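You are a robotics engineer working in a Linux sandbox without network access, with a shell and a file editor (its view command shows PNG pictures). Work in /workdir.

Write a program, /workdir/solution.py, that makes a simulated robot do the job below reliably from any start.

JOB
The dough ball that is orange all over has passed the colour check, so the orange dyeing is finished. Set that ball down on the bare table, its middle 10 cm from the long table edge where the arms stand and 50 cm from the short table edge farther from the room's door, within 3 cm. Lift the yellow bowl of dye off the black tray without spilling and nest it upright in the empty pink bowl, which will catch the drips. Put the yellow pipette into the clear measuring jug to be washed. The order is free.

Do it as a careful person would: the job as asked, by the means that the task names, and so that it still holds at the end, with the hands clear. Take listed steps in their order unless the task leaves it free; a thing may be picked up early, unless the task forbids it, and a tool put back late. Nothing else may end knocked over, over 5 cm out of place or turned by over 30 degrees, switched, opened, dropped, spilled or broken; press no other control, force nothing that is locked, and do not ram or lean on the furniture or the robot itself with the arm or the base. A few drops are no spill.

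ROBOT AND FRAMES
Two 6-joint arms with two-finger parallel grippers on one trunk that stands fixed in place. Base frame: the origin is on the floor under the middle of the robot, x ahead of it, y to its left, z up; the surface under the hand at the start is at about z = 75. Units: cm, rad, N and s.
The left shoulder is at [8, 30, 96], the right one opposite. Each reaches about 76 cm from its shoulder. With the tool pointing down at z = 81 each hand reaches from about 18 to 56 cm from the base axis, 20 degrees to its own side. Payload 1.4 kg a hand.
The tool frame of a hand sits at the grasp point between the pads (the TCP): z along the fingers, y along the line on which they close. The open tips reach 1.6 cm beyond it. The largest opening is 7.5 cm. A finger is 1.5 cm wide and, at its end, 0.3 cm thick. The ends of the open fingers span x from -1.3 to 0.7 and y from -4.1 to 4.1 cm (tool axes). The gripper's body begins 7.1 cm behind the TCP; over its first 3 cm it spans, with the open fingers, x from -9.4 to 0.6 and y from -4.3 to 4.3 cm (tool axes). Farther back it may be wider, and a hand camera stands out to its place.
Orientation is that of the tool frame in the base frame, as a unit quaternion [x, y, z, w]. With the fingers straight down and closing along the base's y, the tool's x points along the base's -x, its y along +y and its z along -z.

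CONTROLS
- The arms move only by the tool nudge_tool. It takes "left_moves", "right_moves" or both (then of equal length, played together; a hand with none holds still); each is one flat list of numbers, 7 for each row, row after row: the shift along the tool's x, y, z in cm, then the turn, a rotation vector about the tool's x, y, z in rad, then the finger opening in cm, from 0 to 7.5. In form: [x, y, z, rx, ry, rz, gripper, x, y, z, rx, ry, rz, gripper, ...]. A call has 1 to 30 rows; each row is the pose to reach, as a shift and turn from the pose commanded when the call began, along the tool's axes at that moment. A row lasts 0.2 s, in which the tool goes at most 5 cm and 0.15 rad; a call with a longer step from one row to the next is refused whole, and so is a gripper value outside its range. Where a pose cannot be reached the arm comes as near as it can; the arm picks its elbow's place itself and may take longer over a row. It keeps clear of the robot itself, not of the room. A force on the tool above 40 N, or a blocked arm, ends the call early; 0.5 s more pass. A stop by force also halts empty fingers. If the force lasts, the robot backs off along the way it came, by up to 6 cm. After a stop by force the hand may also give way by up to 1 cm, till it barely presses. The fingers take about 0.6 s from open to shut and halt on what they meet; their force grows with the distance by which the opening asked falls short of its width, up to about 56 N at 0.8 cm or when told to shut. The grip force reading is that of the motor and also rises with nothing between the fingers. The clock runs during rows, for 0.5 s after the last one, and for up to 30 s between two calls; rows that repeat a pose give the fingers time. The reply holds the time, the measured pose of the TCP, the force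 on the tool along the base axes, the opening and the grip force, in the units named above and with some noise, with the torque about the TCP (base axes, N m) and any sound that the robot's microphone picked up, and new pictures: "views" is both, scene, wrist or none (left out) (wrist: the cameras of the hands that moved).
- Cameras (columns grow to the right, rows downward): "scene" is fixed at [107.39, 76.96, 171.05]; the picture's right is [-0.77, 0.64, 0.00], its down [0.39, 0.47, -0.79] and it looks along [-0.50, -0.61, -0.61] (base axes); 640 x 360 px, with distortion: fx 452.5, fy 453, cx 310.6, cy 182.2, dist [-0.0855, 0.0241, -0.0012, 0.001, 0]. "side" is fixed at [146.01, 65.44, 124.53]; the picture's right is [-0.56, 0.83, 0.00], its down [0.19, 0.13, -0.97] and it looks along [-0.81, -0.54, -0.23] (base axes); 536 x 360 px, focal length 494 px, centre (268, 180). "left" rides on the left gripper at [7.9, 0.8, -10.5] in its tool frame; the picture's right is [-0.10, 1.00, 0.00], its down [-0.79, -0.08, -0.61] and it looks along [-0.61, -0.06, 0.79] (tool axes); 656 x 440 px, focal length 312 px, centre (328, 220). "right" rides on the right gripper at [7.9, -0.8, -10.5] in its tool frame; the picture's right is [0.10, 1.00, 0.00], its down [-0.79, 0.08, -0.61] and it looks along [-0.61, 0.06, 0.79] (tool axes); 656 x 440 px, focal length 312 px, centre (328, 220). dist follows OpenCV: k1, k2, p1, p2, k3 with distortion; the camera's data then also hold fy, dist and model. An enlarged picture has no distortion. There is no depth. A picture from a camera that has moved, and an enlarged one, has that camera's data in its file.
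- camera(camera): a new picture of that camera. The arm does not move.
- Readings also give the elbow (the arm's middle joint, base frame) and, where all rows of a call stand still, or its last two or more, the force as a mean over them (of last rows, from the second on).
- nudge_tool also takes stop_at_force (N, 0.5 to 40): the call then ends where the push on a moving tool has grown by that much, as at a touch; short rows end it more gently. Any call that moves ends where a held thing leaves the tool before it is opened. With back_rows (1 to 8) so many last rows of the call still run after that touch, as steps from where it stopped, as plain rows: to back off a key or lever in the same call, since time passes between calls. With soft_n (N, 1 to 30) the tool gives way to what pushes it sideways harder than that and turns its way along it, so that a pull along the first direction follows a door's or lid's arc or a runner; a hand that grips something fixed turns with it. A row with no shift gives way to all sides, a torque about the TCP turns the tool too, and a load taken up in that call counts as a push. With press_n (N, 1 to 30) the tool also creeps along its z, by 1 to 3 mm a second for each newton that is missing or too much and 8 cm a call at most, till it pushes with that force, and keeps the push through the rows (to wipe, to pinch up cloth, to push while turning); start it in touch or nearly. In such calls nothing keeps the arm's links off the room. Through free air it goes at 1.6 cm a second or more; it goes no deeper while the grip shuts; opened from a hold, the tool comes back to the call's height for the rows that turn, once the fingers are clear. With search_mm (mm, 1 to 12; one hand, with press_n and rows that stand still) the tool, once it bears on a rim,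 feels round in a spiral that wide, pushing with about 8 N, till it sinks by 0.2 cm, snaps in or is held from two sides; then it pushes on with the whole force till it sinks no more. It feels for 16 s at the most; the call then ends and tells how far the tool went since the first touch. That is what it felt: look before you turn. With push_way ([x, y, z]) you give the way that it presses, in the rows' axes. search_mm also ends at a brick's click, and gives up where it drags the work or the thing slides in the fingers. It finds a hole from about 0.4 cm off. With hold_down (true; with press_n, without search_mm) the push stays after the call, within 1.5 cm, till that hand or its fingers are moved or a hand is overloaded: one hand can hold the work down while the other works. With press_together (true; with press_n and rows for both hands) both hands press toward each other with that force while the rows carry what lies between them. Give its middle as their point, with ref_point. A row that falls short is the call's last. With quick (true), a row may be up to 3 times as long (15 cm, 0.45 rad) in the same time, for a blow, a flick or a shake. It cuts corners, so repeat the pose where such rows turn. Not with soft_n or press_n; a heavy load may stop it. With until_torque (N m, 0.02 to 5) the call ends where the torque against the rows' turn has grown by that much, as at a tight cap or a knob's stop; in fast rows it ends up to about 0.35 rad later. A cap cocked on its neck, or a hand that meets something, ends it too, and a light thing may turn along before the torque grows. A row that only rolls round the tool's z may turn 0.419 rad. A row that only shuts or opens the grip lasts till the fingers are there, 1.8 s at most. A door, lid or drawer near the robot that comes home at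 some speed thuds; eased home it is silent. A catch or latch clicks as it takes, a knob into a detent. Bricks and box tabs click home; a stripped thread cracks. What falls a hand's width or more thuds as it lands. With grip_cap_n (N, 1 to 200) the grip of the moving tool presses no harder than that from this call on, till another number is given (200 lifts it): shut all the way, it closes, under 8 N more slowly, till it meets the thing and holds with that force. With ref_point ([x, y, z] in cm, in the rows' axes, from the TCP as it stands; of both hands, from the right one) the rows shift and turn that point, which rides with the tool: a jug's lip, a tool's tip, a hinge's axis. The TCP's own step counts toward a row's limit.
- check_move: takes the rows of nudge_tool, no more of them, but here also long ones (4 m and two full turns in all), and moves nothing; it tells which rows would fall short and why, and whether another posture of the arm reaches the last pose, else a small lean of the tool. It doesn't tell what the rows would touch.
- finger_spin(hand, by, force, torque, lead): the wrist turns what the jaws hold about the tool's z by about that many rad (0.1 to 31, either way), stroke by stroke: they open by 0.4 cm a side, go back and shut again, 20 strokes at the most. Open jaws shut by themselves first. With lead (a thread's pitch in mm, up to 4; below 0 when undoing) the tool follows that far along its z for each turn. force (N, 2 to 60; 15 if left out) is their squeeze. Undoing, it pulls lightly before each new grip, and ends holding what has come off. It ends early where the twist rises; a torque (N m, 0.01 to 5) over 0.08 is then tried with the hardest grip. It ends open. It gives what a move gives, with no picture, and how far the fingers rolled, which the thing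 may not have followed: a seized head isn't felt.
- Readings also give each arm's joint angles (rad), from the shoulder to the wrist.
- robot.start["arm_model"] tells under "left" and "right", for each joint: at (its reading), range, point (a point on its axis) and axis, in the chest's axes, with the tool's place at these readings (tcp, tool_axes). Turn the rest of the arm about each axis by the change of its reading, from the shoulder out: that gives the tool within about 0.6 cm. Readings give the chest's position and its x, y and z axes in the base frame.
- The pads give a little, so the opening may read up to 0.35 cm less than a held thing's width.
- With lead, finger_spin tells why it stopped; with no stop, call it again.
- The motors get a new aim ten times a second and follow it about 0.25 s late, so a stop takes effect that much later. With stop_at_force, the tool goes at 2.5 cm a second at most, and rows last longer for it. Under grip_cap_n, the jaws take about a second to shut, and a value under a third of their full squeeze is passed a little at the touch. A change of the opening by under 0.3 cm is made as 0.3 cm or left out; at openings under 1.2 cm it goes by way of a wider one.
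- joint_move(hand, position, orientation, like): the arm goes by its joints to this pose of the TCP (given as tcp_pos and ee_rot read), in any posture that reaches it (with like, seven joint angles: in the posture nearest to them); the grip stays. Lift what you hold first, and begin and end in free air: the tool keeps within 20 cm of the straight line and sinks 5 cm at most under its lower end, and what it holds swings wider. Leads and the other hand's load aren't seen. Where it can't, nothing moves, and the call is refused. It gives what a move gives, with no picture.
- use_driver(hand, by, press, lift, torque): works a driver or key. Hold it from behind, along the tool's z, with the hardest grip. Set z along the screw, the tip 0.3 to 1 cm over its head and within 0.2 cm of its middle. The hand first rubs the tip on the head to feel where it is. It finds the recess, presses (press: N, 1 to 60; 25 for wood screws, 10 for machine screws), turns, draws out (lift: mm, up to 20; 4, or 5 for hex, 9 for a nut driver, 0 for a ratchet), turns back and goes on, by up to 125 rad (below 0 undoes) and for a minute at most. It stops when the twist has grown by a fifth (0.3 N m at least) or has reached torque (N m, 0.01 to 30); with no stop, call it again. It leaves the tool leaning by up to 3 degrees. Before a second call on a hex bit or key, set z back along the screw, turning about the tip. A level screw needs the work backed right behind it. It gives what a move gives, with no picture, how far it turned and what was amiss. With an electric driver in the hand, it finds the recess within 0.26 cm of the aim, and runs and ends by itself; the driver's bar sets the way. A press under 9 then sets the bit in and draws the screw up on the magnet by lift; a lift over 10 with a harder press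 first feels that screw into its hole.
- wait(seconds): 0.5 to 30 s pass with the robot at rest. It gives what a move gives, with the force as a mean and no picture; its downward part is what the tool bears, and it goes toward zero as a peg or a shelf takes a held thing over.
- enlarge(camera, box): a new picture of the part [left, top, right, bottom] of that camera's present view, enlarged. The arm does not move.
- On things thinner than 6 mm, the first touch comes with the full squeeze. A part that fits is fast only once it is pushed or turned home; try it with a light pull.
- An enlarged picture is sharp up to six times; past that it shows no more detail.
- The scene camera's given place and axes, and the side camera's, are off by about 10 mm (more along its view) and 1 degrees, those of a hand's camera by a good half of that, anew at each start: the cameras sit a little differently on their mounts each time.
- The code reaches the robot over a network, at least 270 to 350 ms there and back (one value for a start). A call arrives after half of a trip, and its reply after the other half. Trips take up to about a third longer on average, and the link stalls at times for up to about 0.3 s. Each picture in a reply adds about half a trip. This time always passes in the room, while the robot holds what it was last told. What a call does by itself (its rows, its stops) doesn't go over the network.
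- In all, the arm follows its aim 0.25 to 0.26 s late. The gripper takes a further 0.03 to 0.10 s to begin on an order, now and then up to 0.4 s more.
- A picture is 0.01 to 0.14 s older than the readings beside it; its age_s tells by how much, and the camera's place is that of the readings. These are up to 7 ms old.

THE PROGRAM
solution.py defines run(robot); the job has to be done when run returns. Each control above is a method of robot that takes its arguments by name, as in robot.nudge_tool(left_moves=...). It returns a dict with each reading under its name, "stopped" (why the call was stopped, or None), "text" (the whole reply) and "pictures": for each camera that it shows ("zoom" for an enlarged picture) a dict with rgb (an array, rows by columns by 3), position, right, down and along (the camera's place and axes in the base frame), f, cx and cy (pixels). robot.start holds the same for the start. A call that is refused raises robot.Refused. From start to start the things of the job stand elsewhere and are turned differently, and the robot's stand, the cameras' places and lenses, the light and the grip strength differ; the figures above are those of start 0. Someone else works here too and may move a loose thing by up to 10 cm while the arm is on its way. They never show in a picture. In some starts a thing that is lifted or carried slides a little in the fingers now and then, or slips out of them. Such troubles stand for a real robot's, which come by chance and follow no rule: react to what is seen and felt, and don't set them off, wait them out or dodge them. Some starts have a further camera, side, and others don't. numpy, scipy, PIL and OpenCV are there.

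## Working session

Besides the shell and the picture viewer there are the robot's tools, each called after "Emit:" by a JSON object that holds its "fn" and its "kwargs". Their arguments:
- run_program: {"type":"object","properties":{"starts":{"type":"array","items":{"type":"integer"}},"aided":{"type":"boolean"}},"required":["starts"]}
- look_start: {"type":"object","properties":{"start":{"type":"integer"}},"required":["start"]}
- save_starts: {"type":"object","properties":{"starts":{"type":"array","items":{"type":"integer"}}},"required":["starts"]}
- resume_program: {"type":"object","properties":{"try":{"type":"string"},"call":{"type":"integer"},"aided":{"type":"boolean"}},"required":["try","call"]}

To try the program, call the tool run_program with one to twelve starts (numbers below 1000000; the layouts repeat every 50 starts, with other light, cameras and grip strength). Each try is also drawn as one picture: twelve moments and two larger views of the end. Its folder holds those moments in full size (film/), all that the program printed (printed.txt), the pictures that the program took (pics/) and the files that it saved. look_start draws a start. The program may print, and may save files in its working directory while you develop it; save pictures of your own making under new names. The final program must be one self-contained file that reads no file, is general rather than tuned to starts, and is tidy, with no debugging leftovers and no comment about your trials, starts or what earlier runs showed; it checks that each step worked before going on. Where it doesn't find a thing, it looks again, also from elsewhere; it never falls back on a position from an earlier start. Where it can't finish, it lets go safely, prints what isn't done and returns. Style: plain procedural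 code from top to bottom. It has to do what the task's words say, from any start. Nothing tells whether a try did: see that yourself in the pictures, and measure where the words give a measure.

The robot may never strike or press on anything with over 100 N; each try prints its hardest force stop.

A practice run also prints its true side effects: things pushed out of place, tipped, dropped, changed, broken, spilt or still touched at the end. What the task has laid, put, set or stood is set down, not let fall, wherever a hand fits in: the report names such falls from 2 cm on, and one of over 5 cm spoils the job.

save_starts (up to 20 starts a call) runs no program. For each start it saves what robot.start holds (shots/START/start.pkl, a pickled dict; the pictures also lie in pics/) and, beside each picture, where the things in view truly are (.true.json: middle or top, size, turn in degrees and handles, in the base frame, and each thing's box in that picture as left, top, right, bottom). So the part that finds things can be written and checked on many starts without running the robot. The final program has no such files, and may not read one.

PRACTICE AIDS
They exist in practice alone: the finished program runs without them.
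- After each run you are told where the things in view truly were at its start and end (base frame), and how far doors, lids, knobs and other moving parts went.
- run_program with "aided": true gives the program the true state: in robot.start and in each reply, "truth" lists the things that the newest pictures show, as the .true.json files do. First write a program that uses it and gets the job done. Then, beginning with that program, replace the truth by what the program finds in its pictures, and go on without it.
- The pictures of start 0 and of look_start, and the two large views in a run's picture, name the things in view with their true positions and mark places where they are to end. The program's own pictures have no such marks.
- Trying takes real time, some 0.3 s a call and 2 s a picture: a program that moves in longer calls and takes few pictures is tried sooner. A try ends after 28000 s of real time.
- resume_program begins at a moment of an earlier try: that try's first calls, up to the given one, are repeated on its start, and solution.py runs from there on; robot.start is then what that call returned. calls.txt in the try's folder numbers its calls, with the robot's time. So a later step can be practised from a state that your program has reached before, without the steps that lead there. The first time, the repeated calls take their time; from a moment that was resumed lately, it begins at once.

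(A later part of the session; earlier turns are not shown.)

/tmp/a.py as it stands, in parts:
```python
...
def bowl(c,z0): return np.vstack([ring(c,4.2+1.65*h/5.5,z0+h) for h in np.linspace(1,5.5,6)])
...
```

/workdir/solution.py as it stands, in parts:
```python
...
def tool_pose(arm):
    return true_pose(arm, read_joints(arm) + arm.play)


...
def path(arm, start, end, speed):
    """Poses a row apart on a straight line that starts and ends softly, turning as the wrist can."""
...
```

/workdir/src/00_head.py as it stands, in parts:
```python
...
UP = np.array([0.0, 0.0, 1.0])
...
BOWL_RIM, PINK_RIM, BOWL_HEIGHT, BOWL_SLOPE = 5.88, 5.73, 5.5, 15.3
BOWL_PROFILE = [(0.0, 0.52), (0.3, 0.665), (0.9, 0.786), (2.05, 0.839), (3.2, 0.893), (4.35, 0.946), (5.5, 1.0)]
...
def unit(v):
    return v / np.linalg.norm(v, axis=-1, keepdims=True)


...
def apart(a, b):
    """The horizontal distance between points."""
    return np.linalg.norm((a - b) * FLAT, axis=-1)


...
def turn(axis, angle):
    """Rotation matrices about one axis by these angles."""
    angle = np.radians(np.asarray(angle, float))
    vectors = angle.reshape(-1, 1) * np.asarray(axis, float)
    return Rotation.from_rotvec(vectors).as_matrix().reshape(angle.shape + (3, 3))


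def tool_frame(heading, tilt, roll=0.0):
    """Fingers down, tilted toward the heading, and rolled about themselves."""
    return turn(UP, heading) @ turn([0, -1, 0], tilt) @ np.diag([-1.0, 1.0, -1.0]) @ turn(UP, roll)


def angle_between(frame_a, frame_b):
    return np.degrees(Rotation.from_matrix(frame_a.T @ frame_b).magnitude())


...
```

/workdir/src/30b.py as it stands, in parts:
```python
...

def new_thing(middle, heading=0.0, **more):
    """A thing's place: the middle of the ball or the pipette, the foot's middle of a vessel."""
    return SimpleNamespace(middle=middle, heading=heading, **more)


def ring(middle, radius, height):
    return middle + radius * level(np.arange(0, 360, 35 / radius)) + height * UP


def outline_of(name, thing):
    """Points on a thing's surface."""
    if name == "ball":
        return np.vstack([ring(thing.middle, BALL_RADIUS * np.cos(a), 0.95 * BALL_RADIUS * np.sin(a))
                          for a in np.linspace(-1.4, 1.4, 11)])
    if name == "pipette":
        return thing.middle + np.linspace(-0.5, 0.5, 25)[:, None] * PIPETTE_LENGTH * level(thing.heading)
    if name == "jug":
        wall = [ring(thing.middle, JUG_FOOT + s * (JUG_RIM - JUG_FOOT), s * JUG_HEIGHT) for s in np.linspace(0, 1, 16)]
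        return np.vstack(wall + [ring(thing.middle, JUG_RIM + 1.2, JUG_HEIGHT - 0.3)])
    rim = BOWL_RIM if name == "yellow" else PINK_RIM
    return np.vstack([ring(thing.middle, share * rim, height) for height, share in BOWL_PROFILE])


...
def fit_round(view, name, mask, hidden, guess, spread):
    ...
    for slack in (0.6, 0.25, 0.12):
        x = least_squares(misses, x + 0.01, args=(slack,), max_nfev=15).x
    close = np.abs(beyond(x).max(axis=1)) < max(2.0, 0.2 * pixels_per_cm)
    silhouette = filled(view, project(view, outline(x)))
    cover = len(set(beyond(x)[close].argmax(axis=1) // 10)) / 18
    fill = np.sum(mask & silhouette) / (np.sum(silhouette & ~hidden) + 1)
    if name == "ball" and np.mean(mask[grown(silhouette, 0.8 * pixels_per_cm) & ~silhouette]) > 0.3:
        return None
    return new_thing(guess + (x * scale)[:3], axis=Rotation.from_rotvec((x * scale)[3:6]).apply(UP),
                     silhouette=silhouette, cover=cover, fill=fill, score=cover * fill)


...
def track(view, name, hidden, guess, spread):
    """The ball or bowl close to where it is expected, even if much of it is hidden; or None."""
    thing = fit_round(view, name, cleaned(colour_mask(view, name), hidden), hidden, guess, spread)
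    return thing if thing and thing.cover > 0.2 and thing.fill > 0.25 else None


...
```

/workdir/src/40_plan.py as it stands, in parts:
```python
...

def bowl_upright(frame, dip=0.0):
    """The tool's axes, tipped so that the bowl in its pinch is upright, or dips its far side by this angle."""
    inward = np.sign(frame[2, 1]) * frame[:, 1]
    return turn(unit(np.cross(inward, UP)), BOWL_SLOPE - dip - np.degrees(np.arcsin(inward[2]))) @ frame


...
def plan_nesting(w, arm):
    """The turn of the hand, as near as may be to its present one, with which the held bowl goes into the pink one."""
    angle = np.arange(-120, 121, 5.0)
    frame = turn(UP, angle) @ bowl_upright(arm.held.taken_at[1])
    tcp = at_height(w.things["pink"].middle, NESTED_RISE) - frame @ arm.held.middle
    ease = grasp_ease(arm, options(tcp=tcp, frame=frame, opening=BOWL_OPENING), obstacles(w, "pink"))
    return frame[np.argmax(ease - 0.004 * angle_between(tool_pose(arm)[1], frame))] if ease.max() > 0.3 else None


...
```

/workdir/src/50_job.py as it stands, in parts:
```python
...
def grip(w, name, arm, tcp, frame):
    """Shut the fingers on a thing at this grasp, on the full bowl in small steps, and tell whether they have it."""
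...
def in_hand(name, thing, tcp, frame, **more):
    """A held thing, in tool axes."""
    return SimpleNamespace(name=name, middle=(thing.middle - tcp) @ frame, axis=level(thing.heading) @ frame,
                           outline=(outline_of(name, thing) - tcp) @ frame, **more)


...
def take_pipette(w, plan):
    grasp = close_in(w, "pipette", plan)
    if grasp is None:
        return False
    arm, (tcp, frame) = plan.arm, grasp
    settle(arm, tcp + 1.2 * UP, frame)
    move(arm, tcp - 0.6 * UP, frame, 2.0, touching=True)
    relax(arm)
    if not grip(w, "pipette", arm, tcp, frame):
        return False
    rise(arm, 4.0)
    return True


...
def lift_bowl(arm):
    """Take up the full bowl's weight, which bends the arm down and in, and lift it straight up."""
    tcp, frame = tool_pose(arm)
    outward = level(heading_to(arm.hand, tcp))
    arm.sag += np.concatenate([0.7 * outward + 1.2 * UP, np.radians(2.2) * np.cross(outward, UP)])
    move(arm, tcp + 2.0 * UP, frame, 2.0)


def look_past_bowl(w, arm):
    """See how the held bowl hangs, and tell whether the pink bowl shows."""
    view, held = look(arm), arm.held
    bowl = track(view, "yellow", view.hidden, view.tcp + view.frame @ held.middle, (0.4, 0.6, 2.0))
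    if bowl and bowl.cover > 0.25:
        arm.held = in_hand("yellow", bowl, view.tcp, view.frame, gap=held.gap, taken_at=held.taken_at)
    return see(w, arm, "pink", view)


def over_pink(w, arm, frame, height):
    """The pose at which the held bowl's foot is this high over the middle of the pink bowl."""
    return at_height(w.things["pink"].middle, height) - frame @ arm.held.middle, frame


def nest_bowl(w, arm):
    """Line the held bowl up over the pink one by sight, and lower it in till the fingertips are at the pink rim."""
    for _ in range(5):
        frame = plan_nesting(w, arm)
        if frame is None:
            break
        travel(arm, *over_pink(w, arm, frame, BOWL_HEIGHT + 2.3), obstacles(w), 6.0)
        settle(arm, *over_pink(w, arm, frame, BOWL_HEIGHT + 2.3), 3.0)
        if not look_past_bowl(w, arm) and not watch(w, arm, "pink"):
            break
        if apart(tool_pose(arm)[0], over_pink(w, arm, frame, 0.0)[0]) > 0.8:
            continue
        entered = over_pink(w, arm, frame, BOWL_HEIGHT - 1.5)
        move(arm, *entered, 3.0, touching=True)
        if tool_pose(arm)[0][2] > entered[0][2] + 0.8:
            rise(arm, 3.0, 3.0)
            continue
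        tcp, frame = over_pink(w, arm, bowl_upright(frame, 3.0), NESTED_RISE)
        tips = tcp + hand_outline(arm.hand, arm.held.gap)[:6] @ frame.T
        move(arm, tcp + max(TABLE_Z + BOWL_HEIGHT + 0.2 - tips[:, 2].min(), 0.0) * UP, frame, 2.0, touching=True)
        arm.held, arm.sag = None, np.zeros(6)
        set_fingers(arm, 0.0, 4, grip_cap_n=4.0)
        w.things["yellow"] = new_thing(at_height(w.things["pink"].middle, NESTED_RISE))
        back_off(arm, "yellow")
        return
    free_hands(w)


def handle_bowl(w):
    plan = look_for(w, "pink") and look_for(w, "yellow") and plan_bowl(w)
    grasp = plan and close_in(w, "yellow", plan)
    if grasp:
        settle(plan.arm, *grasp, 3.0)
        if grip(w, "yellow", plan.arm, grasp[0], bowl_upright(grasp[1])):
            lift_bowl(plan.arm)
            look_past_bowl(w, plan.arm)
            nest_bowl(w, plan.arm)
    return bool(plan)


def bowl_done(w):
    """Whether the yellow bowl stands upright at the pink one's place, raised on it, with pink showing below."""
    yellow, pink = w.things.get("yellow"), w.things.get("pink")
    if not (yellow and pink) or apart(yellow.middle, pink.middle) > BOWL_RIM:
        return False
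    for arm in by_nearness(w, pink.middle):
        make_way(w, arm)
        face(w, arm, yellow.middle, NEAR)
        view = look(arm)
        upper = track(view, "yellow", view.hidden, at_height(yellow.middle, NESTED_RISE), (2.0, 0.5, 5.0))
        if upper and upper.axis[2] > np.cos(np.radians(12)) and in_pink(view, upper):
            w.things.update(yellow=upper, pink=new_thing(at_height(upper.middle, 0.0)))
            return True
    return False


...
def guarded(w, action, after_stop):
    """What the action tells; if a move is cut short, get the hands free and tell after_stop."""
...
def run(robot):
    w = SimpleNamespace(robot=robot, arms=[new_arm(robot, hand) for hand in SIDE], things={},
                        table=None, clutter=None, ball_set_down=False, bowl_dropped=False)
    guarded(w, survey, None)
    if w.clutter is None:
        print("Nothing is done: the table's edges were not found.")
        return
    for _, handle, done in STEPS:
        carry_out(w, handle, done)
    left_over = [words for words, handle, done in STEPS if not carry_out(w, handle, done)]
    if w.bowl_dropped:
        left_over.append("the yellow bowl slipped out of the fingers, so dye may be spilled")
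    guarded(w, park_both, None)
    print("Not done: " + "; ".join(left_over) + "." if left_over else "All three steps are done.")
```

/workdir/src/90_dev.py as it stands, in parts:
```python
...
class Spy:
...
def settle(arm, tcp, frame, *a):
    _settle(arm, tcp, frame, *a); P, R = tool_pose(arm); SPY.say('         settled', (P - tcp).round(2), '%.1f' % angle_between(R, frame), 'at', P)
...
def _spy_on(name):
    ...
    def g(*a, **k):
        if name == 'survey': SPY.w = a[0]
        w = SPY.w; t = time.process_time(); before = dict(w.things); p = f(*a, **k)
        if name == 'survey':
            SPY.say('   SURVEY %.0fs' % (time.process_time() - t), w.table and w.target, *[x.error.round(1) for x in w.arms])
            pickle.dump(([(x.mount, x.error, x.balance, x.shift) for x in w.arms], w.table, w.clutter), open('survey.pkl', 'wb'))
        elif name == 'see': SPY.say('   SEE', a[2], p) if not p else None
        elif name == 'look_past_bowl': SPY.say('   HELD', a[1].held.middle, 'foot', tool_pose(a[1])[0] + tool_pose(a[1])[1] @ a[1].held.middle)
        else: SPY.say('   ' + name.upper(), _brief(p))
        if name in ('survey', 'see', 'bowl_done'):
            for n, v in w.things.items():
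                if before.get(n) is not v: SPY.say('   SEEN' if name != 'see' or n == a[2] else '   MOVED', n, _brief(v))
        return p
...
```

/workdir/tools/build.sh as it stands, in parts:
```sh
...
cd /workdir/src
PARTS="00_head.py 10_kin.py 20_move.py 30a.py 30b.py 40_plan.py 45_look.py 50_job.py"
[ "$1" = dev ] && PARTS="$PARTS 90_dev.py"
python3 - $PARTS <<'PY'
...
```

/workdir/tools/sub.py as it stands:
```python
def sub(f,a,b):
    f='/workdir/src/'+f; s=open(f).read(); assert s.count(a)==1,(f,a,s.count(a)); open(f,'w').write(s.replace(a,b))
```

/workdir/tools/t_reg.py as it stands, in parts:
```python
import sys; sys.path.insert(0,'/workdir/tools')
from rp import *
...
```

```bash
cd /workdir; cat > /tmp/e.py <<'E'
import sys; sys.path.insert(0,'/workdir/tools')
from sub import sub
sub('00_head.py','''def tool_frame(''','''def righting(up):
    """The rotation that stands a slightly tilted direction upright."""
    return Rotation.from_rotvec(np.cross(up, UP)).as_matrix()


def tool_frame(''')
sub('30b.py','''def new_thing(middle, heading=0.0, **more):
    """A thing's place: the middle of the ball or the pipette, the foot's middle of a vessel."""
    return SimpleNamespace(middle=middle, heading=heading, **more)''','''def new_thing(middle, heading=0.0, up=UP, **more):
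    """A thing's place: the middle of the ball or the pipette, the foot's middle of a vessel."""
    return SimpleNamespace(middle=middle, heading=heading, up=up, **more)''')
sub('30b.py','''    return np.vstack([ring(thing.middle, share * rim, height) for height, share in BOWL_PROFILE])
''','''    return thing.middle + np.vstack([ring(0.0, share * rim, height) for height, share in BOWL_PROFILE]) @ righting(thing.up)
''')
sub('30b.py','''axis=Rotation.from_rotvec((x * scale)[3:6]).apply(UP),
                     silhouette=silhouette, cover''','''up=Rotation.from_rotvec((x * scale)[3:6]).apply(UP),
                     cover''')
sub('40_plan.py','''def bowl_upright(frame, dip=0.0):
    """The tool's axes, tipped so that the bowl in its pinch is upright, or dips its far side by this angle."""
    inward = np.sign(frame[2, 1]) * frame[:, 1]
    return turn(unit(np.cross(inward, UP)), BOWL_SLOPE - dip - np.degrees(np.arcsin(inward[2]))) @ frame
''','''def dipped(frame, angle):
    """The tool's axes, tipped so that the far side of the bowl in its pinch goes down by this angle."""
    return turn(unit(np.cross(UP, frame[2, 1] * frame[:, 1])), angle) @ frame


def levelled(arm):
    """The tool's axes, nearest to its present ones, with which the held bowl is upright."""
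    frame = tool_pose(arm)[1]
    return righting(frame @ arm.held.up) @ frame
''')
sub('40_plan.py','turn(UP, angle) @ bowl_upright(arm.held.taken_at[1])','turn(UP, angle) @ levelled(arm)')
sub('40_plan.py','0.004 * angle_between(tool_pose(arm)[1], frame)','0.004 * abs(angle)')
sub('50_job.py','''                           outline=(outline_of''','''                           up=thing.up @ frame, outline=(outline_of''')
sub('50_job.py','''    bowl = track(view, "yellow", view.hidden, view.tcp + view.frame @ held.middle, (0.4, 0.6, 2.0))
    if bowl and bowl.cover > 0.25:''','''    bowl = track(view, "yellow", view.hidden, view.tcp + view.frame @ held.middle, (0.6, 0.8, 6.0))
    if bowl and bowl.cover > 0.4:''')
sub('50_job.py','''        if apart(tool_pose(arm)[0], over_pink(w, arm, frame, 0.0)[0]) > 0.8:
            continue
''','''        frame = levelled(arm)
        if apart(tool_pose(arm)[0], over_pink(w, arm, frame, 0.0)[0]) > 0.7 or angle_between(tool_pose(arm)[1], frame) > 4:
            continue
''')
sub('50_job.py','bowl_upright(frame, 3.0)','dipped(frame, 3.0)')
sub('50_job.py','BOWL_HEIGHT + 0.2 - tips','BOWL_HEIGHT + 0.1 - tips')
sub('50_job.py','''        settle(plan.arm, *grasp, 3.0)
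        if grip(w, "yellow", plan.arm, grasp[0], bowl_upright(grasp[1])):
            lift_bowl(plan.arm)
            look_past_bowl(w, plan.arm)
            nest_bowl(w, plan.arm)
''','''        arm, (tcp, frame) = plan.arm, grasp
        settle(arm, tcp, frame, 3.0)
        if grip(w, "yellow", arm, tcp, dipped(frame, np.degrees(np.arcsin(abs(frame[2, 1]))) - BOWL_SLOPE)):
            lift_bowl(arm)
            nest_bowl(w, arm)
''')
sub('50_job.py','upper.axis[2]','upper.up[2]')
sub('50_job.py','''    if w.bowl_dropped:
        left_over.append("the yellow bowl slipped out of the fingers, so dye may be spilled")
    guarded(w, park_both, None)
    print("Not done: " + "; ".join(left_over) + "." if left_over else "All three steps are done.")
''','''    guarded(w, park_both, None)
    print("Not done: " + "; ".join(left_over) + "." if left_over else "All three steps are done.")
    if w.bowl_dropped:
        print("The yellow bowl slipped out of the fingers on the way, so dye may be spilled.")
''')
sub('90_dev.py',"tool_pose(a[1])[1] @ a[1].held.middle)","tool_pose(a[1])[1] @ a[1].held.middle, 'tilt', np.degrees(tool_pose(a[1])[1] @ a[1].held.up)[:2])")
E
python3 /tmp/e.py; grep -n "silhouette\|\.axis" src/*.py | grep -v 30_truth | cut -c1-140; tools/build.sh dev; python3 - <<'E'
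import sys; sys.path.insert(0,'/workdir')
from solution import *
for roll in (-90,90):
    f=tool_frame(20,BOWL_SLOPE+8,roll)@turn([0,1,0],30); g=dipped(f,8); print(np.degrees(np.arcsin(abs(f[2,1]))),np.degrees(np.arcsin(abs(g[2,1]))))
u=unit(np.array([.1,0,1])); print(righting(u)@u, UP@righting(u))
E
```

```text
src/30b.py:57:    """Fit the ball's or a bowl's silhouette to the mask near a guess; spread is (sideways, up, tilt)."""
src/30b.py:83:    silhouette = filled(view, project(view, outline(x)))
src/30b.py:85:    fill = np.sum(mask & silhouette) / (np.sum(silhouette & ~hidden) + 1)
src/30b.py:86:    if name == "ball" and np.mean(mask[grown(silhouette, 0.8 * pixels_per_cm) & ~silhouette]) > 0.3:
src/30b.py:93:    """The ball or bowl, at about this height, whose silhouette its colours fill best."""
src/30b.py:172:    """Whether a long yellow streak shows inside the jug's silhouette."""
src/50_job.py:60:                                    bearing(frame @ held.axis))
src/50_job.py:107:    end = arm.held.middle + PIPETTE_LENGTH / 2 * arm.held.axis
src/50_job.py:113:        jug, way = w.things["jug"], plan_insertion(w, arm, end, arm.held.axis)
1527 ../solution.py
23.299999999999994 15.299999999999995
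23.299999999999994 15.299999999999995
[1.64933469e-04 0.00000000e+00 9.99999986e-01] [0.0993396  0.         0.99505359]
```

Emit:
{"fn": "run_program", "kwargs": {"starts": [34,7,18,22,21,31,32,33,35,36,37,38], "aided": true}}

```text
start 34: the program ran to its end; ended at 422 s after 146 calls; force stops 0; side effects: something was spilt; picture: runs/016_start34/film.png
truly, at the start (base frame, cm): all-orange dough ball middle [68.0, 25.0, 77.7], turned 90.0 degrees; craft table middle [107.0, 25.0, 37.5], turned 90.0 degrees; plastic bowl middle [71.0, 14.0, 78.0], turned 90.0 degrees; plastic bowl middle [50.5, 35.3, 77.7], turned 62.0 degrees; yellow pipette middle [51.6, 7.4, 75.5], turned -108.0 degrees; measuring jug middle [70.5, -15.0, 82.2], turned 0.0 degrees; scrap of dried leaf middle [55.8, 23.2, 75.2], turned 90.0 degrees; steel mixing bowl middle [62.0, -49.0, 80.2], turned 90.0 degrees; yellow pipette bulb middle [50.3, 2.1, 75.7], slid to -0.0 (shut 0.0, open 0.6); orange-dotted dough ball middle [75.5, 27.0, 77.4], turned 90.0 degrees; orange-flecked dough ball middle [77.5, 18.2, 77.4], turned 90.0 degrees; split dough ball middle [82.1, 33.1, 77.4], turned 90.0 degrees; kitchen scale middle [82.0, -29.5, 75.9], turned 94.0 degrees; blue-patched dough ball middle [82.2, 19.9, 77.5], turned 90.0 degrees
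truly, at the end (base frame, cm): all-orange dough ball middle [55.4, -16.7, 77.4], turned 61.0 degrees; craft table middle [107.0, 25.0, 37.5], turned 90.0 degrees; plastic bowl middle [50.8, 35.1, 79.6], turned 93.0 degrees; plastic bowl middle [50.8, 35.1, 77.7], turned 61.0 degrees; yellow pipette middle [71.2, -14.0, 82.2], turned -157.0 degrees; measuring jug middle [70.5, -15.0, 82.2], turned 0.0 degrees; steel mixing bowl middle [62.0, -49.0, 80.2], turned 90.0 degrees; scrap of dried leaf middle [55.8, 23.2, 75.2], turned 90.0 degrees; dark dried chickpea middle [55.1, 12.9, 75.4], turned 90.0 degrees; dye bottle middle [52.5, 72.0, 80.8], turned 98.0 degrees
truly, parts that move: yellow pipette bulb slides from 0 (shut) to 6 (open) mm: -0 at the start, -0 to -0 on the way, -0 at the end; kitchen scale tare button slides from 0 (shut) to 2 (open) mm: -0 at the start, -0 to -0 on the way, -0 at the end
All three steps are done.

start 7: the program ran to its end; ended at 444 s after 157 calls; force stops 0; side effects: none; picture: runs/016_start7/film.png
truly, at the start (base frame, cm): all-orange dough ball middle [68.0, 20.0, 77.7], turned 90.0 degrees; craft table middle [107.0, 20.0, 37.5], turned 90.0 degrees; plastic bowl middle [71.0, 9.0, 78.0], turned 90.0 degrees; plastic bowl middle [51.1, 36.1, 77.7], turned 87.0 degrees; yellow pipette middle [53.3, -3.6, 75.5], turned -88.0 degrees; measuring jug middle [70.5, -20.0, 82.2], turned 0.0 degrees; scrap of dried leaf middle [55.8, 18.2, 75.2], turned 90.0 degrees; dark dried chickpea middle [56.3, 9.8, 75.3], turned 90.0 degrees; dark dried chickpea middle [55.1, 7.9, 75.4], turned 90.0 degrees; steel mixing bowl middle [62.0, -54.0, 80.2], turned 90.0 degrees; orange-dotted dough ball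 middle [75.5, 22.0, 77.4], turned 90.0 degrees; lid middle [52.5, 67.0, 86.1], turned 98.0 degrees; dye bottle middle [52.5, 67.0, 80.8], turned 98.0 degrees; orange-flecked dough ball middle [77.5, 13.2, 77.4], turned 90.0 degrees; split dough ball middle [82.1, 28.1, 77.4], turned 90.0 degrees; kitchen scale middle [82.0, -34.5, 75.9], turned 94.0 degrees
truly, at the end (base frame, cm): all-orange dough ball middle [56.0, -21.8, 77.4], turned 60.0 degrees; craft table middle [107.0, 20.0, 37.5], turned 90.0 degrees; plastic bowl middle [51.1, 36.1, 79.3], turned 87.0 degrees; plastic bowl middle [51.1, 36.1, 77.7], turned 87.0 degrees; yellow pipette middle [71.2, -19.8, 82.2], turned -173.0 degrees; measuring jug middle [70.5, -20.0, 82.2], turned 0.0 degrees; lid middle [52.5, 67.0, 86.1], turned 98.0 degrees; steel mixing bowl middle [62.0, -54.0, 80.2], turned 90.0 degrees; dye bottle middle [52.5, 67.0, 80.8], turned 98.0 degrees; scrap of dried leaf middle [55.8, 18.2, 75.2], turned 90.0 degrees
truly, parts that move: yellow pipette bulb slides from 0 (shut) to 6 (open) mm: -0 at the start, -0 to -0 on the way, -0 at the end; kitchen scale tare button slides from 0 (shut) to 2 (open) mm: -0 at the start, -0 to -0 on the way, -0 at the end; red-stained pipette bulb slides from 0 (shut) to 6 (open) mm: -0 at the start, -0 to -0 on the way, -0 at the end
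All three steps are done.

start 18: the program ran to its end; ended at 466 s after 160 calls; force stops 0; side effects: none; picture: runs/016_start18/film.png
truly, at the start (base frame, cm): all-orange dough ball middle [68.0, 20.0, 77.7], turned 90.0 degrees; craft table middle [107.0, 20.0, 37.5], turned 90.0 degrees; plastic bowl middle [71.0, 9.0, 78.0], turned 90.0 degrees; plastic bowl middle [51.8, 26.4, 77.7], turned 83.0 degrees; yellow pipette middle [50.5, 10.7, 75.5], turned -77.0 degrees; measuring jug middle [70.5, -20.0, 82.2], turned 0.0 degrees; scrap of dried leaf middle [55.8, 18.2, 75.2], turned 90.0 degrees; dark dried chickpea middle [56.3, 9.8, 75.3], turned 90.0 degrees; dark dried chickpea middle [55.1, 7.9, 75.4], turned 90.0 degrees; yellow pipette bulb middle [52.1, 5.5, 75.7], slid to -0.0 (shut 0.0, open 0.6); steel mixing bowl middle [62.0, -54.0, 80.2], turned 90.0 degrees; dark dried chickpea middle [64.4, -4.1, 75.4], turned 90.0 degrees; orange-dotted dough ball middle [75.5, 22.0, 77.4], turned 90.0 degrees; lid middle [52.5, 67.0, 86.1], turned 98.0 degrees; dye bottle middle [52.5, 67.0, 80.8], turned 98.0 degrees; orange-flecked dough ball middle [77.5, 13.2, 77.4], turned 90.0 degrees
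truly, at the end (base frame, cm): all-orange dough ball middle [56.0, -21.9, 77.4], turned 75.0 degrees; craft table middle [107.0, 20.0, 37.5], turned 90.0 degrees; plastic bowl middle [51.9, 26.1, 79.3], turned 85.0 degrees; plastic bowl middle [51.9, 26.1, 77.7], turned 85.0 degrees; yellow pipette middle [72.1, -19.6, 82.5], turned -177.0 degrees; measuring jug middle [70.5, -20.0, 82.2], turned 0.0 degrees; lid middle [52.5, 67.0, 86.1], turned 98.0 degrees; steel mixing bowl middle [62.0, -54.0, 80.2], turned 90.0 degrees; dye bottle middle [52.5, 67.0, 80.8], turned 98.0 degrees; scrap of dried leaf middle [55.8, 18.2, 75.2], turned 90.0 degrees; lid middle [53.7, 73.8, 86.1], turned 80.0 degrees
truly, parts that move: yellow pipette bulb slides from 0 (shut) to 6 (open) mm: -0 at the start, -0 to -0 on the way, -0 at the end; kitchen scale tare button slides from 0 (shut) to 2 (open) mm: -0 at the start, -0 to -0 on the way, -0 at the end
All three steps are done.

start 22: the program ran to its end; ended at 390 s after 137 calls; force stops 0; side effects: none; picture: runs/016_start22/film.png
truly, at the start (base frame, cm): all-orange dough ball middle [68.0, 20.0, 77.7], turned 90.0 degrees; craft table middle [107.0, 20.0, 37.5], turned 90.0 degrees; plastic bowl middle [71.0, 9.0, 78.0], turned 90.0 degrees; plastic bowl middle [49.9, 29.7, 77.7], turned 1.0 degrees; yellow pipette middle [48.1, -7.5, 75.5], turned 105.0 degrees; measuring jug middle [70.5, -20.0, 82.2], turned 0.0 degrees; scrap of dried leaf middle [55.8, 18.2, 75.2], turned 90.0 degrees; dark dried chickpea middle [55.1, 7.9, 75.4], turned 90.0 degrees; yellow pipette bulb middle [46.4, -2.4, 75.7], slid to -0.0 (shut 0.0, open 0.6); steel mixing bowl middle [62.0, -54.0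, 80.2], turned 90.0 degrees; orange-dotted dough ball middle [75.5, 22.0, 77.4], turned 90.0 degrees; orange-flecked dough ball middle [77.5, 13.2, 77.4], turned 90.0 degrees; split dough ball middle [82.1, 28.1, 77.4], turned 90.0 degrees; kitchen scale middle [82.0, -34.5, 75.9], turned 94.0 degrees
truly, at the end (base frame, cm): all-orange dough ball middle [55.4, -21.9, 77.4], turned 74.0 degrees; craft table middle [107.0, 20.0, 37.5], turned 90.0 degrees; plastic bowl middle [49.7, 29.2, 79.3], turned 84.0 degrees; plastic bowl middle [49.7, 29.2, 77.7], turned 4.0 degrees; yellow pipette middle [71.8, -19.5, 82.4], turned -172.0 degrees; measuring jug middle [70.5, -20.0, 82.2], turned 0.0 degrees; steel mixing bowl middle [62.0, -54.0, 80.2], turned 90.0 degrees; dye bottle middle [52.5, 67.0, 80.8], turned 98.0 degrees; scrap of dried leaf middle [55.8, 18.2, 75.2], turned 90.0 degrees
truly, parts that move: yellow pipette bulb slides from 0 (shut) to 6 (open) mm: -0 at the start, -0 to -0 on the way, -0 at the end; kitchen scale tare button slides from 0 (shut) to 2 (open) mm: -0 at the start, -0 to -0 on the way, -0 at the end
All three steps are done.

start 21: the program ran to its end; ended at 400 s after 139 calls; force stops 0; side effects: none; picture: runs/016_start21/film.png
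truly, at the start (base frame, cm): all-orange dough ball middle [63.0, 25.0, 77.7], turned 90.0 degrees; craft table middle [102.0, 25.0, 37.5], turned 90.0 degrees; plastic bowl middle [66.0, 14.0, 78.0], turned 90.0 degrees; plastic bowl middle [46.0, 41.0, 77.7], turned 107.0 degrees; yellow pipette middle [45.9, 1.5, 75.5], turned 178.0 degrees; measuring jug middle [65.5, -15.0, 82.2], turned 0.0 degrees; scrap of dried leaf middle [50.8, 23.2, 75.2], turned 90.0 degrees; dark dried chickpea middle [50.1, 12.9, 75.4], turned 90.0 degrees; steel mixing bowl middle [57.0, -49.0, 80.2], turned 90.0 degrees; orange-dotted dough ball middle [70.5, 27.0, 77.4], turned 90.0 degrees; orange-flecked dough ball middle [72.5, 18.2, 77.4], turned 90.0 degrees; dark dried chickpea middle [59.4, 0.9, 75.4], turned 90.0 degrees; kitchen scale middle [77.0, -29.5, 75.9], turned 94.0 degrees; split dough ball middle [77.1, 33.1, 77.4], turned 90.0 degrees; blue-patched dough ball middle [77.2, 19.9, 77.5], turned 90.0 degrees; dried chickpea middle [76.1, 16.2, 75.6], turned 90.0 degrees
truly, at the end (base frame, cm): all-orange dough ball middle [50.5, -17.1, 77.4], turned 75.0 degrees; craft table middle [102.0, 25.0, 37.5], turned 90.0 degrees; plastic bowl middle [46.2, 41.0, 79.3], turned 87.0 degrees; plastic bowl middle [46.2, 41.0, 77.7], turned 107.0 degrees; yellow pipette middle [65.9, -14.1, 82.2], turned -165.0 degrees; measuring jug middle [65.5, -15.0, 82.2], turned 0.0 degrees; steel mixing bowl middle [57.0, -49.0, 80.2], turned 90.0 degrees; scrap of dried leaf middle [50.8, 23.2, 75.2], turned 90.0 degrees; dark dried chickpea middle [51.3, 14.8, 75.3], turned 90.0 degrees; lid middle [47.5, 72.0, 86.1], turned 98.0 degrees; dark dried chickpea middle [50.1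, 12.9, 75.4], turned 90.0 degrees; dye bottle middle [47.5, 72.0, 80.8], turned 98.0 degrees
truly, parts that move: yellow pipette bulb slides from 0 (shut) to 6 (open) mm: -0 at the start, -0 to -0 on the way, -0 at the end; kitchen scale tare button slides from 0 (shut) to 2 (open) mm: -0 at the start, -0 to -0 on the way, -0 at the end
All three steps are done.

start 31: the program ran to its end; ended at 400 s after 137 calls; force stops 0; side effects: none; picture: runs/016_start31/film.png
truly, at the start (base frame, cm): all-orange dough ball middle [63.0, 25.0, 77.7], turned 90.0 degrees; craft table middle [102.0, 25.0, 37.5], turned 90.0 degrees; plastic bowl middle [66.0, 14.0, 78.0], turned 90.0 degrees; plastic bowl middle [46.0, 42.5, 77.7], turned 20.0 degrees; yellow pipette middle [41.9, -7.9, 75.5], turned -83.0 degrees; measuring jug middle [65.5, -15.0, 82.2], turned 0.0 degrees; scrap of dried leaf middle [50.8, 23.2, 75.2], turned 90.0 degrees; yellow pipette bulb middle [42.9, -13.2, 75.7], slid to -0.0 (shut 0.0, open 0.6); dark dried chickpea middle [51.3, 14.8, 75.3], turned 90.0 degrees; dark dried chickpea middle [50.1, 12.9, 75.4], turned 90.0 degrees; steel mixing bowl middle [57.0, -49.0, 80.2], turned 90.0 degrees; orange-dotted dough ball middle [70.5, 27.0, 77.4], turned 90.0 degrees; orange-flecked dough ball middle [72.5, 18.2, 77.4], turned 90.0 degrees; dark dried chickpea middle [59.4, 0.9, 75.4], turned 90.0 degrees; split dough ball middle [77.1, 33.1, 77.4], turned 90.0 degrees; kitchen scale middle [77.0, -29.5, 75.9], turned 94.0 degrees
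truly, at the end (base frame, cm): all-orange dough ball middle [50.5, -16.9, 77.4], turned 75.0 degrees; craft table middle [102.0, 25.0, 37.5], turned 90.0 degrees; plastic bowl middle [46.4, 42.2, 79.6], turned 88.0 degrees; plastic bowl middle [46.4, 42.1, 77.7], turned 19.0 degrees; yellow pipette middle [65.4, -14.0, 81.9], turned -164.0 degrees; measuring jug middle [65.5, -15.0, 82.2], turned 0.0 degrees; steel mixing bowl middle [57.0, -49.0, 80.2], turned 90.0 degrees; scrap of dried leaf middle [50.8, 23.2, 75.2], turned 90.0 degrees; lid middle [47.5, 72.0, 86.1], turned 98.0 degrees; dark dried chickpea middle [51.3, 14.8, 75.3], turned 90.0 degrees; dark dried chickpea middle [50.1, 12.9, 75.4], turned 90.0 degrees; dye bottle middle [47.5, 72.0, 80.8], turned 98.0 degrees
truly, parts that move: yellow pipette bulb slides from 0 (shut) to 6 (open) mm: -0 at the start, -0 to -0 on the way, -0 at the end; kitchen scale tare button slides from 0 (shut) to 2 (open) mm: -0 at the start, -0 to -0 on the way, -0 at the end
All three steps are done.

start 32: the program ran to its end; ended at 386 s after 137 calls; force stops 0; side effects: none; picture: runs/016_start32/film.png
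truly, at the start (base frame, cm): all-orange dough ball middle [58.0, 20.0, 77.7], turned 90.0 degrees; craft table middle [97.0, 20.0, 37.5], turned 90.0 degrees; plastic bowl middle [61.0, 9.0, 78.0], turned 90.0 degrees; plastic bowl middle [39.8, 33.7, 77.7], turned -173.0 degrees; yellow pipette middle [39.9, -9.6, 75.5], turned 92.0 degrees; measuring jug middle [60.5, -20.0, 82.2], turned 0.0 degrees; scrap of dried leaf middle [45.8, 18.2, 75.2], turned 90.0 degrees; dark dried chickpea middle [46.3, 9.8, 75.3], turned 90.0 degrees; dark dried chickpea middle [45.1, 7.9, 75.4], turned 90.0 degrees; steel mixing bowl middle [52.0, -54.0, 80.2], turned 90.0 degrees; yellow pipette bulb middle [39.3, -4.2, 75.7], slid to -0.0 (shut 0.0, open 0.6); orange-dotted dough ball middle [65.5, 22.0, 77.4], turned 90.0 degrees; dark dried chickpea middle [54.4, -4.1, 75.4], turned 90.0 degrees; split dough ball middle [72.1, 28.1, 77.4], turned 90.0 degrees; orange-flecked dough ball middle [67.5, 13.2, 77.4], turned 90.0 degrees; kitchen scale middle [72.0, -34.5, 75.9], turned 94.0 degrees
truly, at the end (base frame, cm): all-orange dough ball middle [45.1, -21.3, 77.4], turned 61.0 degrees; craft table middle [97.0, 20.0, 37.5], turned 90.0 degrees; plastic bowl middle [40.4, 34.1, 79.5], turned 132.0 degrees; plastic bowl middle [40.4, 34.1, 77.7], turned -164.0 degrees; yellow pipette middle [60.8, -20.0, 82.0], turned -170.0 degrees; measuring jug middle [60.5, -20.0, 82.2], turned 0.0 degrees; steel mixing bowl middle [52.0, -54.0, 80.2], turned 90.0 degrees; lid middle [42.5, 67.0, 86.1], turned 98.0 degrees; scrap of dried leaf middle [45.8, 18.2, 75.2], turned 90.0 degrees; dye bottle middle [42.5, 67.0, 80.8], turned 98.0 degrees; dark dried chickpea middle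 [46.3, 9.8, 75.3], turned 90.0 degrees; dark dried chickpea middle [45.1, 7.9, 75.4], turned 90.0 degrees; orange-dotted dough ball middle [65.5, 22.0, 77.4], turned 90.0 degrees
truly, parts that move: yellow pipette bulb slides from 0 (shut) to 6 (open) mm: -0 at the start, -0 to -0 on the way, -0 at the end; kitchen scale tare button slides from 0 (shut) to 2 (open) mm: -0 at the start, -0 to -0 on the way, -0 at the end
A move was cut short: stopped in row 11 (left hand): the held thing left the tool; the commanded pose is now the measured one
All three steps are done.
The yellow bowl slipped out of the fingers on the way, so dye may be spilled.

start 33: the program ran to its end; ended at 429 s after 154 calls; force stops 0; side effects: spilled 4 ml or g; something was spilt; picture: runs/016_start33/film.png
truly, at the start (base frame, cm): all-orange dough ball middle [63.0, 20.0, 77.7], turned 90.0 degrees; craft table middle [102.0, 20.0, 37.5], turned 90.0 degrees; plastic bowl middle [66.0, 9.0, 78.0], turned 90.0 degrees; plastic bowl middle [45.7, 28.2, 77.7], turned -68.0 degrees; yellow pipette middle [46.0, -8.1, 75.5], turned 110.0 degrees; measuring jug middle [65.5, -20.0, 82.2], turned 0.0 degrees; scrap of dried leaf middle [50.8, 18.2, 75.2], turned 90.0 degrees; dark dried chickpea middle [51.3, 9.8, 75.3], turned 90.0 degrees; dark dried chickpea middle [50.1, 7.9, 75.4], turned 90.0 degrees; yellow pipette bulb middle [43.8, -3.1, 75.7], slid to -0.0 (shut 0.0, open 0.6); steel mixing bowl middle [57.0, -54.0, 80.2], turned 90.0 degrees; orange-dotted dough ball middle [70.5, 22.0, 77.4], turned 90.0 degrees; dark dried chickpea middle [59.4, -4.1, 75.4], turned 90.0 degrees; lid middle [47.5, 67.0, 86.1], turned 98.0 degrees; dye bottle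 middle [47.5, 67.0, 80.8], turned 98.0 degrees; orange-flecked dough ball middle [72.5, 13.2, 77.4], turned 90.0 degrees
truly, at the end (base frame, cm): all-orange dough ball middle [51.4, -22.0, 77.4], turned 73.0 degrees; craft table middle [102.0, 20.0, 37.5], turned 90.0 degrees; plastic bowl middle [46.6, 27.7, 79.3], turned 77.0 degrees; plastic bowl middle [46.6, 27.7, 77.7], turned -83.0 degrees; yellow pipette middle [66.2, -19.8, 82.2], turned -171.0 degrees; measuring jug middle [65.5, -20.0, 82.2], turned 0.0 degrees; lid middle [47.5, 67.0, 86.1], turned 98.0 degrees; steel mixing bowl middle [57.0, -54.0, 80.2], turned 90.0 degrees; scrap of dried leaf middle [50.8, 18.2, 75.2], turned 90.0 degrees; dye bottle middle [47.5, 67.0, 80.8], turned 98.0 degrees; lid middle [48.7, 73.8, 86.1], turned 80.0 degrees; dark dried chickpea middle [50.1, 7.9, 75.4], turned 90.0 degrees; dye bottle middle [48.7, 73.8, 80.8], turned 80.0 degrees
truly, parts that move: yellow pipette bulb slides from 0 (shut) to 6 (open) mm: -0 at the start, -0 to -0 on the way, -0 at the end; kitchen scale tare button slides from 0 (shut) to 2 (open) mm: -0 at the start, -0 to -0 on the way, -0 at the end
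All three steps are done.

start 35: the program ran to its end; ended at 377 s after 133 calls; force stops 0; side effects: spilled 3 ml or g; something was spilt; picture: runs/016_start35/film.png
truly, at the start (base frame, cm): all-orange dough ball middle [63.0, 15.0, 77.7], turned 90.0 degrees; craft table middle [102.0, 15.0, 37.5], turned 90.0 degrees; plastic bowl middle [66.0, 4.0, 78.0], turned 90.0 degrees; plastic bowl middle [47.3, 23.0, 77.7], turned -92.0 degrees; yellow pipette middle [43.9, -5.3, 75.5], turned 114.0 degrees; measuring jug middle [65.5, -25.0, 82.2], turned 0.0 degrees; scrap of dried leaf middle [50.8, 13.2, 75.2], turned 90.0 degrees; dark dried chickpea middle [51.3, 4.8, 75.3], turned 90.0 degrees; dark dried chickpea middle [59.4, -9.1, 75.4], turned 90.0 degrees; dark dried chickpea middle [50.1, 2.9, 75.4], turned 90.0 degrees; yellow pipette bulb middle [41.4, -0.5, 75.7], slid to -0.0 (shut 0.0, open 0.6); lid middle [47.5, 62.0, 86.1], turned 98.0 degrees; dye bottle middle [47.5, 62.0, 80.8], turned 98.0 degrees; steel mixing bowl middle [57.0, -59.0, 80.2], turned 90.0 degrees; orange-dotted dough ball middle [70.5, 17.0, 77.4], turned 90.0 degrees; lid middle [48.7, 68.8, 86.1], turned 80.0 degrees
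truly, at the end (base frame, cm): all-orange dough ball middle [50.0, -27.2, 77.4], turned 74.0 degrees; craft table middle [102.0, 15.0, 37.5], turned 90.0 degrees; plastic bowl middle [46.2, 20.3, 79.3], turned 64.0 degrees; plastic bowl middle [46.2, 20.3, 77.7], turned -116.0 degrees; yellow pipette middle [66.2, -24.7, 82.2], turned 180.0 degrees; measuring jug middle [65.5, -25.0, 82.2], turned 0.0 degrees; lid middle [47.5, 62.0, 86.1], turned 98.0 degrees; dye bottle middle [47.5, 62.0, 80.8], turned 98.0 degrees; lid middle [48.7, 68.8, 86.1], turned 80.0 degrees; steel mixing bowl middle [57.0, -59.0, 80.2], turned 90.0 degrees; dye bottle middle [48.7, 68.8, 80.8], turned 80.0 degrees; scrap of dried leaf middle [50.8, 13.2, 75.2], turned 90.0 degrees; dye bottle middle [47.5, 75.6, 80.8], turned 93.0 degrees
truly, parts that move: yellow pipette bulb slides from 0 (shut) to 6 (open) mm: -0 at the start, -0 to -0 on the way, -0 at the end; red-stained pipette bulb slides from 0 (shut) to 6 (open) mm: -0 at the start, -0 to -0 on the way, -0 at the end; kitchen scale tare button slides from 0 (shut) to 2 (open) mm: -0 at the start, -0 to -0 on the way, -0 at the end
All three steps are done.

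start 36: the program ran to its end; ended at 357 s after 124 calls; force stops 0; side effects: none; picture: runs/016_start36/film.png
truly, at the start (base frame, cm): all-orange dough ball middle [58.0, 20.0, 77.7], turned 90.0 degrees; craft table middle [97.0, 20.0, 37.5], turned 90.0 degrees; plastic bowl middle [61.0, 9.0, 78.0], turned 90.0 degrees; plastic bowl middle [40.6, 33.0, 77.7], turned 76.0 degrees; yellow pipette middle [39.6, 8.9, 75.5], turned 109.0 degrees; measuring jug middle [60.5, -20.0, 82.2], turned 0.0 degrees; scrap of dried leaf middle [45.8, 18.2, 75.2], turned 90.0 degrees; yellow pipette bulb middle [37.5, 13.9, 75.7], slid to -0.0 (shut 0.0, open 0.6); dark dried chickpea middle [46.3, 9.8, 75.3], turned 90.0 degrees; dark dried chickpea middle [45.1, 7.9, 75.4], turned 90.0 degrees; steel mixing bowl middle [52.0, -54.0, 80.2], turned 90.0 degrees; orange-dotted dough ball middle [65.5, 22.0, 77.4], turned 90.0 degrees; dark dried chickpea middle [54.4, -4.1, 75.4], turned 90.0 degrees; split dough ball middle [72.1, 28.1, 77.4], turned 90.0 degrees; orange-flecked dough ball middle [67.5, 13.2, 77.4], turned 90.0 degrees; kitchen scale middle [72.0, -34.5, 75.9], turned 94.0 degrees
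truly, at the end (base frame, cm): all-orange dough ball middle [45.6, -21.6, 77.4], turned 60.0 degrees; craft table middle [97.0, 20.0, 37.5], turned 90.0 degrees; plastic bowl middle [40.2, 32.9, 79.3], turned 91.0 degrees; plastic bowl middle [40.2, 32.9, 77.7], turned 71.0 degrees; yellow pipette middle [60.4, -19.4, 81.9], turned -168.0 degrees; measuring jug middle [60.5, -20.0, 82.2], turned 0.0 degrees; steel mixing bowl middle [52.0, -54.0, 80.2], turned 90.0 degrees; lid middle [42.5, 67.0, 86.1], turned 98.0 degrees; scrap of dried leaf middle [45.8, 18.2, 75.2], turned 90.0 degrees; dye bottle middle [42.5, 67.0, 80.8], turned 98.0 degrees; lid middle [43.7, 73.8, 86.1], turned 80.0 degrees; dark dried chickpea middle [45.1, 7.9, 75.4], turned 90.0 degrees; dye bottle middle [43.7, 73.8, 80.8], turned 80.0 degrees; orange-dotted dough ball middle [65.5, 22.0, 77.4], turned 90.0 degrees
truly, parts that move: yellow pipette bulb slides from 0 (shut) to 6 (open) mm: -0 at the start, -0 to -0 on the way, -0 at the end; kitchen scale tare button slides from 0 (shut) to 2 (open) mm: -0 at the start, -0 to -0 on the way, -0 at the end
All three steps are done.

start 37: the program ran to its end; ended at 430 s after 155 calls; force stops 0; side effects: none; picture: runs/016_start37/film.png
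truly, at the start (base frame, cm): all-orange dough ball middle [58.0, 20.0, 77.7], turned 90.0 degrees; craft table middle [97.0, 20.0, 37.5], turned 90.0 degrees; plastic bowl middle [61.0, 9.0, 78.0], turned 90.0 degrees; plastic bowl middle [40.0, 27.3, 77.7], turned 91.0 degrees; yellow pipette middle [46.2, -10.4, 75.5], turned -90.0 degrees; measuring jug middle [60.5, -20.0, 82.2], turned 0.0 degrees; scrap of dried leaf middle [45.8, 18.2, 75.2], turned 90.0 degrees; yellow pipette bulb middle [46.5, -15.8, 75.7], slid to -0.0 (shut 0.0, open 0.6); dark dried chickpea middle [46.3, 9.8, 75.3], turned 90.0 degrees; dark dried chickpea middle [45.1, 7.9, 75.4], turned 90.0 degrees; steel mixing bowl middle [52.0, -54.0, 80.2], turned 90.0 degrees; orange-dotted dough ball middle [65.5, 22.0, 77.4], turned 90.0 degrees; dark dried chickpea middle [54.4, -4.1, 75.4], turned 90.0 degrees; split dough ball middle [72.1, 28.1, 77.4], turned 90.0 degrees; orange-flecked dough ball middle [67.5, 13.2, 77.4], turned 90.0 degrees; kitchen scale middle [72.0, -34.5, 75.9], turned 94.0 degrees
truly, at the end (base frame, cm): all-orange dough ball middle [45.6, -22.0, 77.4], turned 60.0 degrees; craft table middle [97.0, 20.0, 37.5], turned 90.0 degrees; plastic bowl middle [40.1, 27.1, 79.6], turned 100.0 degrees; plastic bowl middle [40.1, 27.1, 77.7], turned 91.0 degrees; yellow pipette middle [60.4, -19.8, 81.8], turned -177.0 degrees; measuring jug middle [60.5, -20.0, 82.2], turned 0.0 degrees; steel mixing bowl middle [52.0, -54.0, 80.2], turned 90.0 degrees; lid middle [42.5, 67.0, 86.1], turned 98.0 degrees; scrap of dried leaf middle [45.8, 18.2, 75.2], turned 90.0 degrees; dye bottle middle [42.5, 67.0, 80.8], turned 98.0 degrees; lid middle [43.7, 73.8, 86.1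], turned 80.0 degrees; dark dried chickpea middle [45.1, 7.9, 75.4], turned 90.0 degrees; dye bottle middle [43.7, 73.8, 80.8], turned 80.0 degrees; orange-dotted dough ball middle [65.5, 22.0, 77.4], turned 90.0 degrees
truly, parts that move: yellow pipette bulb slides from 0 (shut) to 6 (open) mm: -0 at the start, -0 to -0 on the way, -0 at the end; kitchen scale tare button slides from 0 (shut) to 2 (open) mm: -0 at the start, -0 to -0 on the way, -0 at the end
All three steps are done.

start 38: the program ran to its end; ended at 437 s after 150 calls; force stops 0; side effects: spilled 4 ml or g; something was spilt; picture: runs/016_start38/film.png
truly, at the start (base frame, cm): all-orange dough ball middle [63.0, 20.0, 77.7], turned 90.0 degrees; craft table middle [102.0, 20.0, 37.5], turned 90.0 degrees; plastic bowl middle [66.0, 9.0, 78.0], turned 90.0 degrees; plastic bowl middle [45.7, 30.6, 77.7], turned -79.0 degrees; yellow pipette middle [45.8, -9.6, 75.5], turned -12.0 degrees; measuring jug middle [65.5, -20.0, 82.2], turned 0.0 degrees; scrap of dried leaf middle [50.8, 18.2, 75.2], turned 90.0 degrees; yellow pipette bulb middle [51.2, -10.4, 75.7], slid to -0.0 (shut 0.0, open 0.6); dark dried chickpea middle [51.3, 9.8, 75.3], turned 90.0 degrees; dark dried chickpea middle [50.1, 7.9, 75.4], turned 90.0 degrees; steel mixing bowl middle [57.0, -54.0, 80.2], turned 90.0 degrees; orange-dotted dough ball middle [70.5, 22.0, 77.4], turned 90.0 degrees; dark dried chickpea middle [59.4, -4.1, 75.4], turned 90.0 degrees; lid middle [47.5, 67.0, 86.1], turned 98.0 degrees; orange-flecked dough ball middle [72.5, 13.2, 77.4], turned 90.0 degrees; dye bottle middle [47.5, 67.0, 80.8], turned 98.0 degrees
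truly, at the end (base frame, cm): all-orange dough ball middle [50.2, -21.7, 77.4], turned 71.0 degrees; craft table middle [102.0, 20.0, 37.5], turned 90.0 degrees; plastic bowl middle [46.0, 30.4, 79.5], turned 87.0 degrees; plastic bowl middle [46.0, 30.4, 77.7], turned -77.0 degrees; yellow pipette middle [65.7, -19.7, 82.0], turned -173.0 degrees; measuring jug middle [65.5, -20.0, 82.2], turned 0.0 degrees; lid middle [47.5, 67.0, 86.1], turned 98.0 degrees; steel mixing bowl middle [57.0, -54.0, 80.2], turned 90.0 degrees; scrap of dried leaf middle [50.8, 18.2, 75.2], turned 90.0 degrees; dye bottle middle [47.5, 67.0, 80.8], turned 98.0 degrees; lid middle [48.7, 73.8, 86.1], turned 80.0 degrees; dark dried chickpea middle [50.1, 7.9, 75.4], turned 90.0 degrees; dye bottle middle [48.7, 73.8, 80.8], turned 80.0 degrees
truly, parts that move: yellow pipette bulb slides from 0 (shut) to 6 (open) mm: -0 at the start, -0 to -0 on the way, -0 at the end; kitchen scale tare button slides from 0 (shut) to 2 (open) mm: -0 at the start, -0 to -0 on the way, -0 at the end
All three steps are done.
```

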